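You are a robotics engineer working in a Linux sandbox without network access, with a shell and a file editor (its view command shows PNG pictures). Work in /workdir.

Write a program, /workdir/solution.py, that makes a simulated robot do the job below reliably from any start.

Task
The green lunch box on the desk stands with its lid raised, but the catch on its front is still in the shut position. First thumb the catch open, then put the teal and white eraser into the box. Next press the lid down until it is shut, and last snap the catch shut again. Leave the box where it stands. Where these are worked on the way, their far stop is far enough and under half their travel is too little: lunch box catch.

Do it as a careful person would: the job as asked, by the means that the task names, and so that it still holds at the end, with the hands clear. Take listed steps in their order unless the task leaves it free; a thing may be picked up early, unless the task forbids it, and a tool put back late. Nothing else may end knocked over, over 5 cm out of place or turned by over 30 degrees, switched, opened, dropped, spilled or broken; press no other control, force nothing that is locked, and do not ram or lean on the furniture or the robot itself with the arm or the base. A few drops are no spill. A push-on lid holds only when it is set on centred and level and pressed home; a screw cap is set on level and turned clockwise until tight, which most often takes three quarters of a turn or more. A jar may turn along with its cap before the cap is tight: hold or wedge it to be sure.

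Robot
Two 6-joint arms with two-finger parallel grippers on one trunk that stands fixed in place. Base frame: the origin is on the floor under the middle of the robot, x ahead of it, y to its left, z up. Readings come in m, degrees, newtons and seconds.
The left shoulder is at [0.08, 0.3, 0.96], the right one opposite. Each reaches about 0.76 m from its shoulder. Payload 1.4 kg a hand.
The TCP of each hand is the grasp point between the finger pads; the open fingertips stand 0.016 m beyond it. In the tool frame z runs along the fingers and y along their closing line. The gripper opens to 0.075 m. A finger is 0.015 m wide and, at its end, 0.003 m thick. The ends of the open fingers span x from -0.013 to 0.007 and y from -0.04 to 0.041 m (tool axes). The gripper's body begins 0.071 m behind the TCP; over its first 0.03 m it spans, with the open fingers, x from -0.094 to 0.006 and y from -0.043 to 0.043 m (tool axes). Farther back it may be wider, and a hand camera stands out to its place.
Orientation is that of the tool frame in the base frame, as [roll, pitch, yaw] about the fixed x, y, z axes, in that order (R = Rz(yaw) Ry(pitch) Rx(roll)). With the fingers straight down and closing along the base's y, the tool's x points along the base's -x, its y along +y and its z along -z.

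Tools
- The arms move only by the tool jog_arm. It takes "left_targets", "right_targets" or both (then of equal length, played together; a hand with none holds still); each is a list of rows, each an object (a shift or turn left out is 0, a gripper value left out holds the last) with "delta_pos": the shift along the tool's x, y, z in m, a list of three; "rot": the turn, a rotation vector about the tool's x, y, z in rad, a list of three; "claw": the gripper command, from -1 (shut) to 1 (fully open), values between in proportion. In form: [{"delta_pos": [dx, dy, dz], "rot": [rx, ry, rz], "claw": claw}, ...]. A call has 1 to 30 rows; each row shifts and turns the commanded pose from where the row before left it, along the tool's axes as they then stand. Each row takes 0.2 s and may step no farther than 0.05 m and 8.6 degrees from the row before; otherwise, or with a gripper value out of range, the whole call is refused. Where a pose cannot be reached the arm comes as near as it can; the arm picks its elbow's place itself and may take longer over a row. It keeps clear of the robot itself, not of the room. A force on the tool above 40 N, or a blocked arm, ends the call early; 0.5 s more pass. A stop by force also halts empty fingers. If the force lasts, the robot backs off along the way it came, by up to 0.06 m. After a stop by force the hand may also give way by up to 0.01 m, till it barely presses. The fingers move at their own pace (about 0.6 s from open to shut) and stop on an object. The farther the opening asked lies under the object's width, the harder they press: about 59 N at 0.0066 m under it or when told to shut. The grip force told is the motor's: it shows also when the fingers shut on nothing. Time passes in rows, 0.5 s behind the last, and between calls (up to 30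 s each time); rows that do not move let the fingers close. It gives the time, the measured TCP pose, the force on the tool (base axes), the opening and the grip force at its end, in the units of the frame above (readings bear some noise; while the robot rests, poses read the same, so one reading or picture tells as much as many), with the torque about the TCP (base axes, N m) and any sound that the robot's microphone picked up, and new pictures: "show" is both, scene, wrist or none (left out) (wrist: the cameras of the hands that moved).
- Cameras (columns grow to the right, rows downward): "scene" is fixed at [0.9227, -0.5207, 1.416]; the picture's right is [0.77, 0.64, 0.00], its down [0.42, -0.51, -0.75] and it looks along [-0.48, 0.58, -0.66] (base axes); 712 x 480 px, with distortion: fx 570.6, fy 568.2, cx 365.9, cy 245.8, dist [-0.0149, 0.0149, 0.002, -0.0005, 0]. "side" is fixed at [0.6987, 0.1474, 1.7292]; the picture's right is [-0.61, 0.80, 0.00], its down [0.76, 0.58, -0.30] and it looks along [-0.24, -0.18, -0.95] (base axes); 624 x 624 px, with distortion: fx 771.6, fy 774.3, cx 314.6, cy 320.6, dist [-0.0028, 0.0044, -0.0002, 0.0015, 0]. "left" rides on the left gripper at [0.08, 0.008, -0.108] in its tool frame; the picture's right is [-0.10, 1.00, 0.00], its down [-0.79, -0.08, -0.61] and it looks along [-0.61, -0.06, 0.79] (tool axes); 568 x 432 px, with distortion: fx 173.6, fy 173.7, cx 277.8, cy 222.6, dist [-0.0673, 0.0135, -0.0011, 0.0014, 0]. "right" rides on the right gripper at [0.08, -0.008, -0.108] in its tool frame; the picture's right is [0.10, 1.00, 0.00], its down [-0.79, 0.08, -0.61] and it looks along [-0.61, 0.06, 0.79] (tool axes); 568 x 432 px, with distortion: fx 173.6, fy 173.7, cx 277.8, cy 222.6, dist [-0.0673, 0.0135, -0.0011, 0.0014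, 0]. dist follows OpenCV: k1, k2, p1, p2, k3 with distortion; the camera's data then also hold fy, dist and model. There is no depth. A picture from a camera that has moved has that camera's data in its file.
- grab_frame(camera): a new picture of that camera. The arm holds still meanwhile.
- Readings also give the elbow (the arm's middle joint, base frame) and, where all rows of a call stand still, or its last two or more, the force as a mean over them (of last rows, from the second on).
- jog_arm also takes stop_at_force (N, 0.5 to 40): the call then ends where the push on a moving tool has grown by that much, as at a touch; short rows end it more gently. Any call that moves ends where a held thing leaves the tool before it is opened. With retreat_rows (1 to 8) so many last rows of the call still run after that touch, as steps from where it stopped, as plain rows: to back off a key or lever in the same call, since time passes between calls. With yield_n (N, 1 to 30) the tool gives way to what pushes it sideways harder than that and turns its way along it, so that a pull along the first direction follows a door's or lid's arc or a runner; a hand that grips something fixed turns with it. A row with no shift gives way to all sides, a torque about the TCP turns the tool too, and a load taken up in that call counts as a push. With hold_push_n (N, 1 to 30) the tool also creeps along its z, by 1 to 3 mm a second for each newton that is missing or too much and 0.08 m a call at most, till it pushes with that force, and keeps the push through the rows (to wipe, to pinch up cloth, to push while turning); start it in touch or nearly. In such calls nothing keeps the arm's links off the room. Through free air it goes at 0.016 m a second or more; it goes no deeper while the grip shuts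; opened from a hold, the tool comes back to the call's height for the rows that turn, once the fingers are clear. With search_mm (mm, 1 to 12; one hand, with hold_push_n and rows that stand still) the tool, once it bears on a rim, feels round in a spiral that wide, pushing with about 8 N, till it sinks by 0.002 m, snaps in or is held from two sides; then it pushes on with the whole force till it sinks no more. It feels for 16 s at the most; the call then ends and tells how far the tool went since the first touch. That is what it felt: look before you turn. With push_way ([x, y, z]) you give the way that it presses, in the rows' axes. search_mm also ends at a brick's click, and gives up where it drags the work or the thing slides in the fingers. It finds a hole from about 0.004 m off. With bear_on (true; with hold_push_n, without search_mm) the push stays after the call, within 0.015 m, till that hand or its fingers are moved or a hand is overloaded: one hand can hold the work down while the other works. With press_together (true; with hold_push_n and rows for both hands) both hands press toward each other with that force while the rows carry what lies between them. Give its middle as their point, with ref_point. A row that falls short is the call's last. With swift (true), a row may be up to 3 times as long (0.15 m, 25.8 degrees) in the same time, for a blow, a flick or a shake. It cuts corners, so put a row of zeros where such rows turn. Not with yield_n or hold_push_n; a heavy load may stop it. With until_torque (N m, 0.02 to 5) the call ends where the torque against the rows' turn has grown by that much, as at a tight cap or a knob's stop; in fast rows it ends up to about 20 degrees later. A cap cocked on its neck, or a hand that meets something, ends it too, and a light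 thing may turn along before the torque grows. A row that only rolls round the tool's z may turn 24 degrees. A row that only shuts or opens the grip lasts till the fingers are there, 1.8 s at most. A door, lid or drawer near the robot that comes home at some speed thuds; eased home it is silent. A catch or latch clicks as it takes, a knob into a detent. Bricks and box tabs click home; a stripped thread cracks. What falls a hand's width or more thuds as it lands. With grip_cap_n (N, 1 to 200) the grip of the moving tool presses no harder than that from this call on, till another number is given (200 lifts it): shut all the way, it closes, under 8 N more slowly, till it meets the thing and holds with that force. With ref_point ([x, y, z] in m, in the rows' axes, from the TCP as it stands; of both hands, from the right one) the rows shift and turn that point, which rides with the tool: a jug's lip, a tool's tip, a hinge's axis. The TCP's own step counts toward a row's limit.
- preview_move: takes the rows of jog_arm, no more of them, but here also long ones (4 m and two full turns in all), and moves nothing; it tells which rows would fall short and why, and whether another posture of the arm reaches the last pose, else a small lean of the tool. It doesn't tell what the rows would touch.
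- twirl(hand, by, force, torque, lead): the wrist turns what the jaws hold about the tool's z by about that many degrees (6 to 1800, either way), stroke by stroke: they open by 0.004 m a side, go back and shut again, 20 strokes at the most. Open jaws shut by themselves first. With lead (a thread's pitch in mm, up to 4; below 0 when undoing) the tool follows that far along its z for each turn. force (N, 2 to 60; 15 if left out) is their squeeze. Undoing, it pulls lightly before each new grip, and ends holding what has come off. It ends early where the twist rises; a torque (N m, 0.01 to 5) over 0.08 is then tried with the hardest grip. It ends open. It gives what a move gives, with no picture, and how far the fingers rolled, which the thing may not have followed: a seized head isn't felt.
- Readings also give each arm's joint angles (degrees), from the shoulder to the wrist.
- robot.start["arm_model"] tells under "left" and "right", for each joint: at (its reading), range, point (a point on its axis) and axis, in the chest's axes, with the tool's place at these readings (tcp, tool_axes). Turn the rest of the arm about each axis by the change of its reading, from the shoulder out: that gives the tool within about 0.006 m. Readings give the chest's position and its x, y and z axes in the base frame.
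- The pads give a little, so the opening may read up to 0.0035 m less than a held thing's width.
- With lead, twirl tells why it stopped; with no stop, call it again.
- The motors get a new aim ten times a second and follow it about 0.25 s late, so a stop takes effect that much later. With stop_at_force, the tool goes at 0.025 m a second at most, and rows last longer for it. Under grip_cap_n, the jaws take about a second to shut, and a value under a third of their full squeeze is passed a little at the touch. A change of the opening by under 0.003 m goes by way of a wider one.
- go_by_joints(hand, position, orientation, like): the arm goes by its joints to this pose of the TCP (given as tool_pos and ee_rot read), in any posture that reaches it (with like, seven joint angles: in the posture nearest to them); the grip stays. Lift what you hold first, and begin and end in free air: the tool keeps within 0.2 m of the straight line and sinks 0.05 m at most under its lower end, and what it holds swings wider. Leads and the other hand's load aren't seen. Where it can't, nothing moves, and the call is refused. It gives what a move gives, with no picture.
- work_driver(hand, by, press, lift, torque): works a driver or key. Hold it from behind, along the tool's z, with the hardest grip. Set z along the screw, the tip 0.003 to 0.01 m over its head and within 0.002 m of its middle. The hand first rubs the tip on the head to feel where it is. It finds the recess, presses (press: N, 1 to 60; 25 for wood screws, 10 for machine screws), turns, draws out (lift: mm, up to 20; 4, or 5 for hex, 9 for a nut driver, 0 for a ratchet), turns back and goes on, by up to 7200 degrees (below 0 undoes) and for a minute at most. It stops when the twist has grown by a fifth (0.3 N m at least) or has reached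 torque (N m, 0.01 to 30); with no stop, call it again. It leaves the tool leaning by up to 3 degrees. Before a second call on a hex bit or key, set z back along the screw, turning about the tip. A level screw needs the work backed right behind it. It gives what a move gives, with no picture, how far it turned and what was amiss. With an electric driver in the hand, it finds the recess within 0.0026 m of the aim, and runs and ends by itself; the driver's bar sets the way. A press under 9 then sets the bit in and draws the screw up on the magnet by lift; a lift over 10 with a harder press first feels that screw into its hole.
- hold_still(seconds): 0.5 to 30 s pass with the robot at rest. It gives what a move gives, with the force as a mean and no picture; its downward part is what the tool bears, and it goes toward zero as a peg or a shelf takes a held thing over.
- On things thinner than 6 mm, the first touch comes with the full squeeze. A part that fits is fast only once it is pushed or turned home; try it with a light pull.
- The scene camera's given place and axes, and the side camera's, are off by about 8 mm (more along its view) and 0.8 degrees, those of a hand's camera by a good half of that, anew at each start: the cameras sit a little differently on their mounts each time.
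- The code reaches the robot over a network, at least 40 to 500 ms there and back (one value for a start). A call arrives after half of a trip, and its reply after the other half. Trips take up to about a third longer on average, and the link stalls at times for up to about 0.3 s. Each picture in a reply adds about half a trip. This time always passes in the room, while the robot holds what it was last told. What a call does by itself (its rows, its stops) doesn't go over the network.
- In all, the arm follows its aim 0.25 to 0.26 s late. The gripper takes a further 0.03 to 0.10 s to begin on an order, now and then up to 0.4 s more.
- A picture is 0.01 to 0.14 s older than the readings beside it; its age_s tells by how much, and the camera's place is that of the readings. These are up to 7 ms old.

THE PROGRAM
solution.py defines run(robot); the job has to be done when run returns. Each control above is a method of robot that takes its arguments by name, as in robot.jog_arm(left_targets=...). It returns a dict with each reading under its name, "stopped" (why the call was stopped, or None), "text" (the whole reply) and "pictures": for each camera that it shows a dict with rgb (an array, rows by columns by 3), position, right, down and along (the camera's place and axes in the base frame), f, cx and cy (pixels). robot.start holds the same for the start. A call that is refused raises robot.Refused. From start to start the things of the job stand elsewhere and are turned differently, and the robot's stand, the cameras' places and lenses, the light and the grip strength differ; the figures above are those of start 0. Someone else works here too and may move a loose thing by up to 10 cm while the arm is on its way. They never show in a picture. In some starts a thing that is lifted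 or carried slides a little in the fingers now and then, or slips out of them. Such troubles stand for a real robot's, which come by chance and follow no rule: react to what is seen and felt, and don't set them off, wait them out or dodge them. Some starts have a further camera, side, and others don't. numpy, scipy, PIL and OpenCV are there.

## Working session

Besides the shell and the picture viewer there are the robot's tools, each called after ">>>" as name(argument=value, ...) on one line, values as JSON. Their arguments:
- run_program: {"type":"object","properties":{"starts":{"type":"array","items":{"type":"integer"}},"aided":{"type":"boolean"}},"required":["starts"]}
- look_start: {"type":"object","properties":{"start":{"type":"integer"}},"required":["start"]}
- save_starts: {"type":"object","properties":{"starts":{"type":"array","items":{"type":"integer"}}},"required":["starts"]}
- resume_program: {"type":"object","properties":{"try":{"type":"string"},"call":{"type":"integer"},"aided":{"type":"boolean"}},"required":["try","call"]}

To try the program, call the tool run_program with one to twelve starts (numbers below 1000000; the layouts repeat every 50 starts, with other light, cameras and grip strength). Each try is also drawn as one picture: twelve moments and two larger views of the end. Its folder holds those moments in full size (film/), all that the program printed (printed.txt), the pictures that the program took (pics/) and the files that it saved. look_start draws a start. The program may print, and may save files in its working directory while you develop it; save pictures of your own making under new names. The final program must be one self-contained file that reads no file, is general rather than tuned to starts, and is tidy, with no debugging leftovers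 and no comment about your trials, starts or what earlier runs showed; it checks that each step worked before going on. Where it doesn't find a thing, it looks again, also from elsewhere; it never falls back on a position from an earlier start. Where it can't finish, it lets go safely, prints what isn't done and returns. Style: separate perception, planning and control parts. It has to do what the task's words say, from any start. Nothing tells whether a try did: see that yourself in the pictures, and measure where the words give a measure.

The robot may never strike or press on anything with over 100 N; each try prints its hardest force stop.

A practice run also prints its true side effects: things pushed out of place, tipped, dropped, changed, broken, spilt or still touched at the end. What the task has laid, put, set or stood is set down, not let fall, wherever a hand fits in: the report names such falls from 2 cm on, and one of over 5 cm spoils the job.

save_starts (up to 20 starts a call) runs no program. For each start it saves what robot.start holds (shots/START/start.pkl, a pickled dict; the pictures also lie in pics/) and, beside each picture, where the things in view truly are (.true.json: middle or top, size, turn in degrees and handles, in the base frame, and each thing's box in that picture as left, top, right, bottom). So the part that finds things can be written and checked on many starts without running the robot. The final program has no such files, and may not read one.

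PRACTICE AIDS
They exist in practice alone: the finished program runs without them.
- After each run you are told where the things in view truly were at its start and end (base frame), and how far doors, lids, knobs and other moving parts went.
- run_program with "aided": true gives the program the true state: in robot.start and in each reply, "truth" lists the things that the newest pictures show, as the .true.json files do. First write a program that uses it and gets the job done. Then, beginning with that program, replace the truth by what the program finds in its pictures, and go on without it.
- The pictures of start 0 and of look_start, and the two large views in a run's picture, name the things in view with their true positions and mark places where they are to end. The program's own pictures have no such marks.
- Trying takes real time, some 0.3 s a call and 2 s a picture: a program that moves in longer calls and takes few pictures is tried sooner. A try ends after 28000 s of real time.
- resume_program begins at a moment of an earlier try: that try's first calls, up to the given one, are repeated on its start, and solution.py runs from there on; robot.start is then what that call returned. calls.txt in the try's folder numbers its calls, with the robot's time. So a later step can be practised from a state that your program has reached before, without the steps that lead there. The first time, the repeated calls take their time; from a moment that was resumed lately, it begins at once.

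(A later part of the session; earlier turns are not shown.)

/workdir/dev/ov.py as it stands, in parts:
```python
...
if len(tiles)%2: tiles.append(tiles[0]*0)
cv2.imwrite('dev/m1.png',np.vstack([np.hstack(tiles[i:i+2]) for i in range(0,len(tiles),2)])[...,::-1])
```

>>> run_program(starts=[35,36,37,38,39])

```text
start 35: the program ran to its end; ended at 350 s after 148 calls; force stops 0; side effects: none; picture: runs/024_start35/film.png
truly, at the start (base frame, m): lunch box catch middle [0.535, -0.05, 0.807], turned to 0.0 degrees (shut 0.0, open 80.0); eraser middle [0.535, 0.236, 0.766], turned -147.0 degrees; lunch box middle [0.613, -0.05, 0.781], turned -90.0 degrees; lunch box lid middle [0.687, -0.05, 0.881], turned to 75.0 degrees (shut 0.0, open 105.0); coin middle [0.7, 0.3, 0.761], turned -90.0 degrees; tumbler middle [0.73, -0.22, 0.806], turned -90.0 degrees; sponge middle [0.72, -0.46, 0.778]; coin middle [0.78, 0.3, 0.761], turned -90.0 degrees; toy car middle [0.763, 0.44, 0.773], turned -70.0 degrees; front wheel middle [0.77, 0.42, 0.766], turned to 0.0 degrees (shut 0.0, open 360.0); rear wheel middle [0.756, 0.46, 0.766], turned to 0.0 degrees (shut 0.0, open 360.0); coin middle [0.79, 0.245, 0.761], turned -90.0 degrees; water bottle middle [0.83, -0.32, 0.866], turned -90.0 degrees; lid middle [0.83, -0.32, 0.97], turned -90.0 degrees
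truly, at the end (base frame, m): lunch box catch middle [0.535, -0.05, 0.807], turned to 0.0 degrees (shut 0.0, open 80.0); lunch box middle [0.614, -0.051, 0.781], turned -90.0 degrees; lunch box lid middle [0.611, -0.051, 0.827], turned to -0.0 degrees (shut 0.0, open 105.0); coin middle [0.7, 0.3, 0.761], turned -90.0 degrees; sponge middle [0.72, -0.46, 0.778]
truly, parts that move: lunch box catch turns from 0 (shut) to 80 (open) degrees: 0 at the start, 0 to 80 on the way, 0 at the end; lunch box lid turns from 0 (shut) to 105 (open) degrees: 75 at the start, -0 to 105 on the way, -0 at the end; front wheel turns from 0 (shut) to 360 (open) degrees: 0 at the start, 0 to 0 on the way, 0 at the end; rear wheel turns from 0 (shut) to 360 (open) degrees: 0 at the start, 0 to 0 on the way, 0 at the end; radio volume knob turns from 0 (shut) to 270 (open) degrees: 0 at the start, 0 to 0 on the way, 0 at the end; radio tuning knob turns from 0 (shut) to 270 (open) degrees: 0 at the start, 0 to 0 on the way, 0 at the end; right hutch drawer slides from 0 (shut) to 150 (open) mm: 0 at the start, 0 to 0 on the way, 0 at the end
Done: the eraser is in the lunch box, and lid and catch are shut.

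start 36: the program ran to its end; ended at 268 s after 143 calls; force stops 0; side effects: none; picture: runs/024_start36/film.png
truly, at the start (base frame, m): lunch box catch middle [0.433, -0.185, 0.807], turned to 0.0 degrees (shut 0.0, open 80.0); eraser middle [0.592, 0.023, 0.766], turned 103.0 degrees; lunch box middle [0.511, -0.176, 0.781], turned -83.0 degrees; lunch box lid middle [0.584, -0.167, 0.881], turned to 75.0 degrees (shut 0.0, open 105.0); rear wheel middle [0.659, 0.36, 0.766], turned to 0.0 degrees (shut 0.0, open 360.0); toy car middle [0.666, 0.34, 0.773], turned -70.0 degrees; front wheel middle [0.673, 0.32, 0.766], turned to 0.0 degrees (shut 0.0, open 360.0); coin middle [0.7, 0.2, 0.761], turned -90.0 degrees; tumbler middle [0.73, -0.32, 0.806], turned -90.0 degrees; letter block middle [0.776, 0.3, 0.777], turned -102.0 degrees; coin middle [0.78, 0.2, 0.761], turned -90.0 degrees; notebook middle [0.741, -0.1, 0.766], turned -86.0 degrees; baseball cap middle [0.757, 0.487, 0.811], turned -65.0 degrees; pencil middle [0.726, 0.04, 0.764], turned -8.0 degrees; sponge middle [0.72, -0.56, 0.778]; coin middle [0.79, 0.145, 0.761], turned -90.0 degrees
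truly, at the end (base frame, m): lunch box catch middle [0.434, -0.186, 0.807], turned to 0.0 degrees (shut 0.0, open 80.0); lunch box middle [0.512, -0.177, 0.781], turned -83.0 degrees; lunch box lid middle [0.509, -0.177, 0.827], turned to -0.0 degrees (shut 0.0, open 105.0); rear wheel middle [0.659, 0.36, 0.766], turned to 0.0 degrees (shut 0.0, open 360.0); toy car middle [0.666, 0.34, 0.773], turned -70.0 degrees; front wheel middle [0.673, 0.32, 0.766], turned to 0.0 degrees (shut 0.0, open 360.0); tumbler middle [0.73, -0.32, 0.806], turned -90.0 degrees; coin middle [0.7, 0.2, 0.761], turned -90.0 degrees
truly, parts that move: lunch box catch turns from 0 (shut) to 80 (open) degrees: 0 at the start, 0 to 80 on the way, 0 at the end; lunch box lid turns from 0 (shut) to 105 (open) degrees: 75 at the start, -0 to 105 on the way, -0 at the end; rear wheel turns from 0 (shut) to 360 (open) degrees: 0 at the start, 0 to 0 on the way, 0 at the end; front wheel turns from 0 (shut) to 360 (open) degrees: 0 at the start, 0 to 0 on the way, 0 at the end
Done: the eraser is in the lunch box, and lid and catch are shut.

start 37: the program ran to its end; ended at 297 s after 153 calls; force stops 0; side effects: none; picture: runs/024_start37/film.png
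truly, at the start (base frame, m): lunch box catch middle [0.4, -0.026, 0.807], turned to 0.0 degrees (shut 0.0, open 80.0); eraser middle [0.546, 0.122, 0.766], turned 177.0 degrees; lunch box middle [0.478, -0.033, 0.781], turned -95.0 degrees; lunch box lid middle [0.551, -0.04, 0.881], turned to 75.0 degrees (shut 0.0, open 105.0); front wheel middle [0.655, 0.42, 0.766], turned to 0.0 degrees (shut 0.0, open 360.0); toy car middle [0.648, 0.44, 0.773], turned -70.0 degrees; rear wheel middle [0.641, 0.46, 0.766], turned to 0.0 degrees (shut 0.0, open 360.0); coin middle [0.7, 0.3, 0.761], turned -90.0 degrees; tumbler middle [0.73, -0.22, 0.806], turned -90.0 degrees; pencil middle [0.708, 0.14, 0.764], turned -8.0 degrees; sponge middle [0.72, -0.46, 0.778]; coin middle [0.79, 0.245, 0.761], turned -90.0 degrees; water bottle middle [0.83, -0.32, 0.866], turned -90.0 degrees; lid middle [0.83, -0.32, 0.97], turned -90.0 degrees
truly, at the end (base frame, m): lunch box catch middle [0.399, -0.027, 0.807], turned to 0.0 degrees (shut 0.0, open 80.0); lunch box middle [0.477, -0.034, 0.781], turned -95.0 degrees; lunch box lid middle [0.475, -0.034, 0.827], turned to -0.0 degrees (shut 0.0, open 105.0); toy car middle [0.648, 0.44, 0.773], turned -70.0 degrees; coin middle [0.7, 0.3, 0.761], turned -90.0 degrees; sponge middle [0.72, -0.46, 0.778]; tumbler middle [0.73, -0.22, 0.806], turned -90.0 degrees
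truly, parts that move: lunch box catch turns from 0 (shut) to 80 (open) degrees: 0 at the start, 0 to 80 on the way, 0 at the end; lunch box lid turns from 0 (shut) to 105 (open) degrees: 75 at the start, -0 to 105 on the way, -0 at the end; front wheel turns from 0 (shut) to 360 (open) degrees: 0 at the start, 0 to 0 on the way, 0 at the end; rear wheel turns from 0 (shut) to 360 (open) degrees: 0 at the start, 0 to 0 on the way, 0 at the end
Done: the eraser is in the lunch box, and lid and catch are shut.

start 38: the program ran to its end; ended at 305 s after 148 calls; force stops 0; side effects: none; picture: runs/024_start38/film.png
truly, at the start (base frame, m): lunch box catch middle [0.437, -0.109, 0.807], turned to 0.0 degrees (shut 0.0, open 80.0); eraser middle [0.616, 0.203, 0.766], turned 122.0 degrees; lunch box middle [0.515, -0.109, 0.781], turned -90.0 degrees; lunch box lid middle [0.589, -0.109, 0.881], turned to 75.0 degrees (shut 0.0, open 105.0); coin middle [0.65, 0.25, 0.761], turned -90.0 degrees; tumbler middle [0.68, -0.27, 0.806], turned -90.0 degrees; toy car middle [0.7, 0.39, 0.773], turned -70.0 degrees; rear wheel middle [0.693, 0.41, 0.766], turned to 0.0 degrees (shut 0.0, open 360.0); front wheel middle [0.707, 0.37, 0.766], turned to 0.0 degrees (shut 0.0, open 360.0); coin middle [0.73, 0.25, 0.761], turned -90.0 degrees; sponge middle [0.67, -0.51, 0.778]; coin middle [0.74, 0.195, 0.761], turned -90.0 degrees; water bottle middle [0.78, -0.37, 0.866], turned -90.0 degrees; lid middle [0.78, -0.37, 0.97], turned -90.0 degrees; letter block middle [0.81, 0.35, 0.777], turned -102.0 degrees; pencil middle [0.76, 0.09, 0.764], turned -8.0 degrees
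truly, at the end (base frame, m): lunch box catch middle [0.437, -0.109, 0.807], turned to 0.0 degrees (shut 0.0, open 80.0); lunch box middle [0.515, -0.109, 0.781], turned -90.0 degrees; lunch box lid middle [0.512, -0.109, 0.827], turned to -0.0 degrees (shut 0.0, open 105.0); coin middle [0.65, 0.25, 0.761], turned -90.0 degrees; tumbler middle [0.68, -0.27, 0.806], turned -90.0 degrees; rear wheel middle [0.693, 0.41, 0.766], turned to 0.0 degrees (shut 0.0, open 360.0); toy car middle [0.7, 0.39, 0.773], turned -70.0 degrees; sponge middle [0.67, -0.51, 0.778]; front wheel middle [0.707, 0.37, 0.766], turned to 0.0 degrees (shut 0.0, open 360.0); coin middle [0.73, 0.25, 0.761], turned -90.0 degrees
truly, parts that move: lunch box catch turns from 0 (shut) to 80 (open) degrees: 0 at the start, 0 to 80 on the way, 0 at the end; lunch box lid turns from 0 (shut) to 105 (open) degrees: 75 at the start, -0 to 105 on the way, -0 at the end; rear wheel turns from 0 (shut) to 360 (open) degrees: 0 at the start, 0 to 0 on the way, 0 at the end; front wheel turns from 0 (shut) to 360 (open) degrees: 0 at the start, 0 to 0 on the way, 0 at the end
Done: the eraser is in the lunch box, and lid and catch are shut.

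start 39: the program ran to its end; ended at 287 s after 157 calls; force stops 0; side effects: none; picture: runs/024_start39/film.png
truly, at the start (base frame, m): lunch box catch middle [0.553, -0.09, 0.807], turned to 0.0 degrees (shut 0.0, open 80.0); eraser middle [0.494, 0.169, 0.766], turned -163.0 degrees; lunch box middle [0.631, -0.097, 0.781], turned -95.0 degrees; lunch box lid middle [0.704, -0.104, 0.881], turned to 75.0 degrees (shut 0.0, open 105.0); coin middle [0.7, 0.25, 0.761], turned -90.0 degrees; tumbler middle [0.73, -0.27, 0.806], turned -90.0 degrees; toy car middle [0.768, 0.39, 0.773], turned -70.0 degrees; rear wheel middle [0.761, 0.41, 0.766], turned to 0.0 degrees (shut 0.0, open 360.0); front wheel middle [0.775, 0.37, 0.766], turned to 0.0 degrees (shut 0.0, open 360.0); sponge middle [0.72, -0.51, 0.778]; coin middle [0.78, 0.25, 0.761], turned -90.0 degrees; coin middle [0.79, 0.195, 0.761], turned -90.0 degrees; water bottle middle [0.83, -0.37, 0.866], turned -90.0 degrees
truly, at the end (base frame, m): lunch box catch middle [0.553, -0.09, 0.807], turned to 0.0 degrees (shut 0.0, open 80.0); lunch box middle [0.631, -0.097, 0.781], turned -95.0 degrees; lunch box lid middle [0.628, -0.097, 0.827], turned to -0.0 degrees (shut 0.0, open 105.0); coin middle [0.7, 0.25, 0.761], turned -90.0 degrees; tumbler middle [0.73, -0.27, 0.806], turned -90.0 degrees
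truly, parts that move: lunch box catch turns from 0 (shut) to 80 (open) degrees: 0 at the start, 0 to 80 on the way, 0 at the end; lunch box lid turns from 0 (shut) to 105 (open) degrees: 75 at the start, -0 to 105 on the way, -0 at the end; rear wheel turns from 0 (shut) to 360 (open) degrees: 0 at the start, 0 to 0 on the way, 0 at the end; front wheel turns from 0 (shut) to 360 (open) degrees: 0 at the start, 0 to 0 on the way, 0 at the end; right hutch drawer slides from 0 (shut) to 150 (open) mm: 0 at the start, 0 to 0 on the way, 0 at the end; radio volume knob turns from 0 (shut) to 270 (open) degrees: 0 at the start, 0 to 0 on the way, 0 at the end; radio tuning knob turns from 0 (shut) to 270 (open) degrees: 0 at the start, 0 to 0 on the way, 0 at the end
Done: the eraser is in the lunch box, and lid and catch are shut.
```

View /workdir/runs/024_start35/film.png

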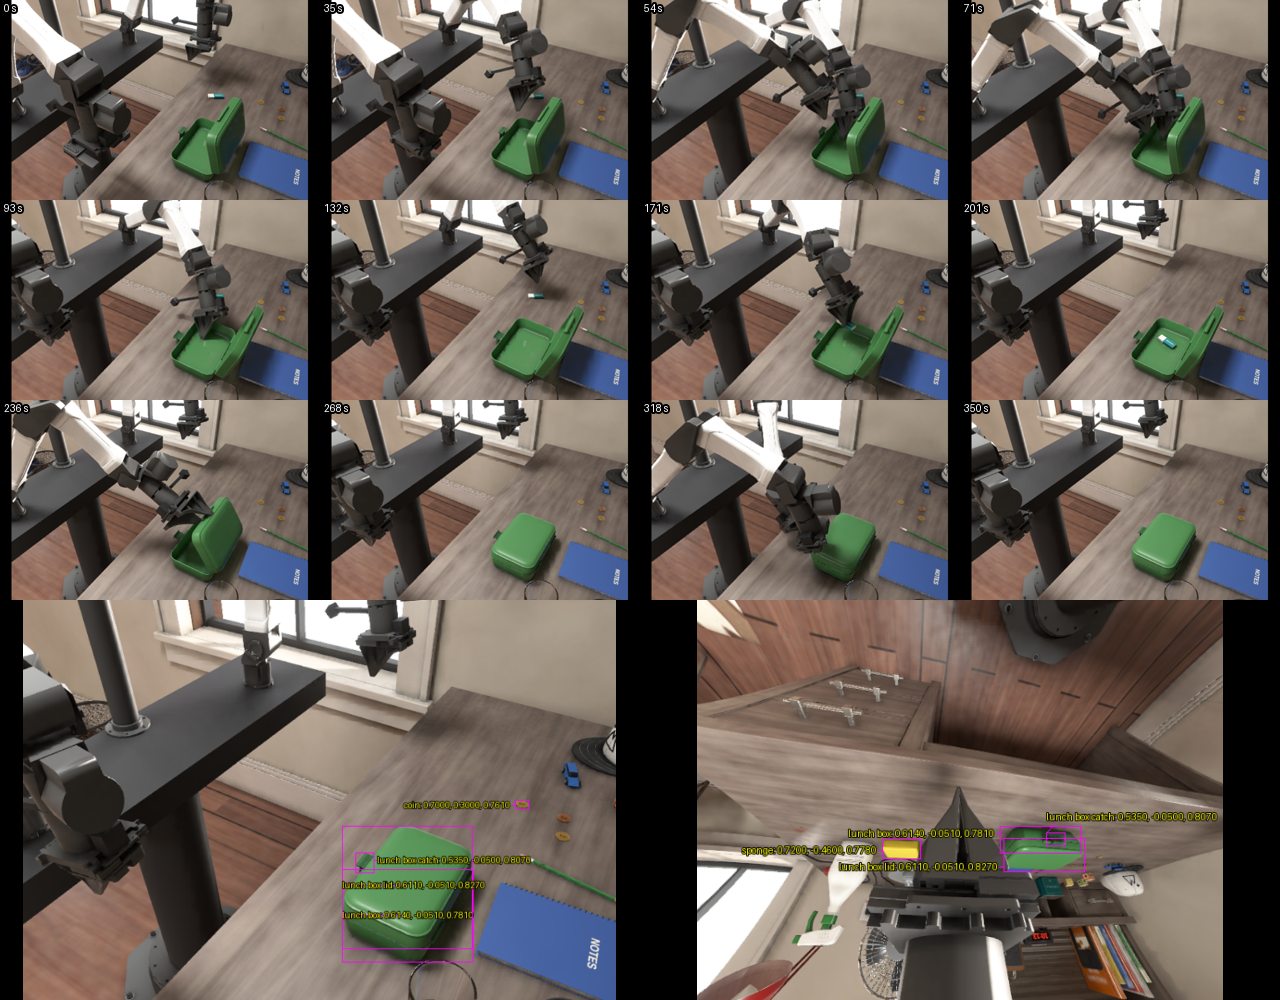

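```bash
cd /workdir && ls runs/024_start35 runs/024_start35/film && ls runs/024_start35/pics | head -100 | tr '\n' ' ' && head -n 20 runs/024_start35/calls.txt | cut -c1-200
```

```text
runs/024_start35:
calls.txt
film
film.png
pics
printed.txt
solution.py

runs/024_start35/film:
00_0s.png
01_35s.png
02_54s.png
03_71s.png
04_93s.png
05_132s.png
06_171s.png
07_201s.png
08_236s.png
09_268s.png
10_318s.png
11_350s.png
000_left.json 000_left.png 000_right.json 000_right.png 000_scene.json 000_scene.png 000_side.json 000_side.png 001_left.json 001_left.png 001_right.json 001_right.png 002_left.json 002_left.png 002_right.json 002_right.png 003_left.json 003_left.png 003_right.json 003_right.png 005_left.json 005_left.png 005_right.json 005_right.png 006_scene.json 006_scene.png 007_side.json 007_side.png 008_left.json 008_left.png 009_right.json 009_right.png 015_left.json 015_left.png 016_scene.json 016_scene.png 017_side.json 017_side.png 021_left.json 021_left.png 029_right.json 029_right.png 030_scene.json 030_scene.png 031_side.json 031_side.png 035_right.json 035_right.png 047_right.json 047_right.png 048_scene.json 048_scene.png 049_side.json 049_side.png 059_left.json 059_left.png 060_right.json 060_right.png 061_scene.json 061_scene.png 062_side.json 062_side.png 066_left.json 066_left.png 070_left.json 070_left.png 073_left.json 073_left.png 082_left.json 082_left.png 083_scene.json 083_scene.png 084_side.json 084_side.png 092_left.json 092_left.png 096_left.json 096_left.png 097_right.json 097_right.png 098_scene.json 098_scene.png 099_side.json 099_side.png 104_right.json 104_right.png 105_scene.json 105_scene.png 106_side.json 106_side.png 109_right.json 109_right.png 113_right.json 113_right.png 114_scene.json 114_scene.png 115_side.json 115_side.png 117_right.json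 117_right.png 1 1.4 s jog_arm
2 3.8 s jog_arm
3 6.1 s jog_arm
4 8.5 s jog_arm
5 10.3 s grab_frame
6 11.0 s grab_frame
7 11.8 s grab_frame
8 12.6 s grab_frame
9 27.6 s jog_arm
10 31.4 s jog_arm
11 34.3 s hold_still
12 34.8 s grab_frame
13 35.6 s grab_frame
14 36.3 s grab_frame
15 39.3 s jog_arm
16 42.5 s jog_arm
17 43.1 s grab_frame
18 45.5 s jog_arm
19 47.9 s jog_arm
20 49.8 s jog_arm
```

```bash
cd /workdir && cat > dev/fm.py <<'E'
import sys,glob,cv2,numpy as np
rows=[]
for r in sys.argv[1:]:
    fs=sorted(glob.glob(f'runs/{r}/film/*.png'))
    ims=[]
    for k in (4,6,7,8,9,11):
        im=cv2.imread(fs[k]); h,w=im.shape[:2]
        im=cv2.resize(im,(300,int(300*h/w)),interpolation=cv2.INTER_AREA)
        im=cv2.resize(im,(300,200))
        cv2.putText(im,r[4:]+' '+fs[k].split('_')[-1][:-4],(3,14),0,0.45,(0,255,255),1)
        ims.append(im)
    rows.append(np.hstack(ims))
cv2.imwrite('dev/m1.png',np.vstack(rows))
E
python3 dev/fm.py 024_start36 024_start37 024_start38 024_start39
```

```text
(no output)
```

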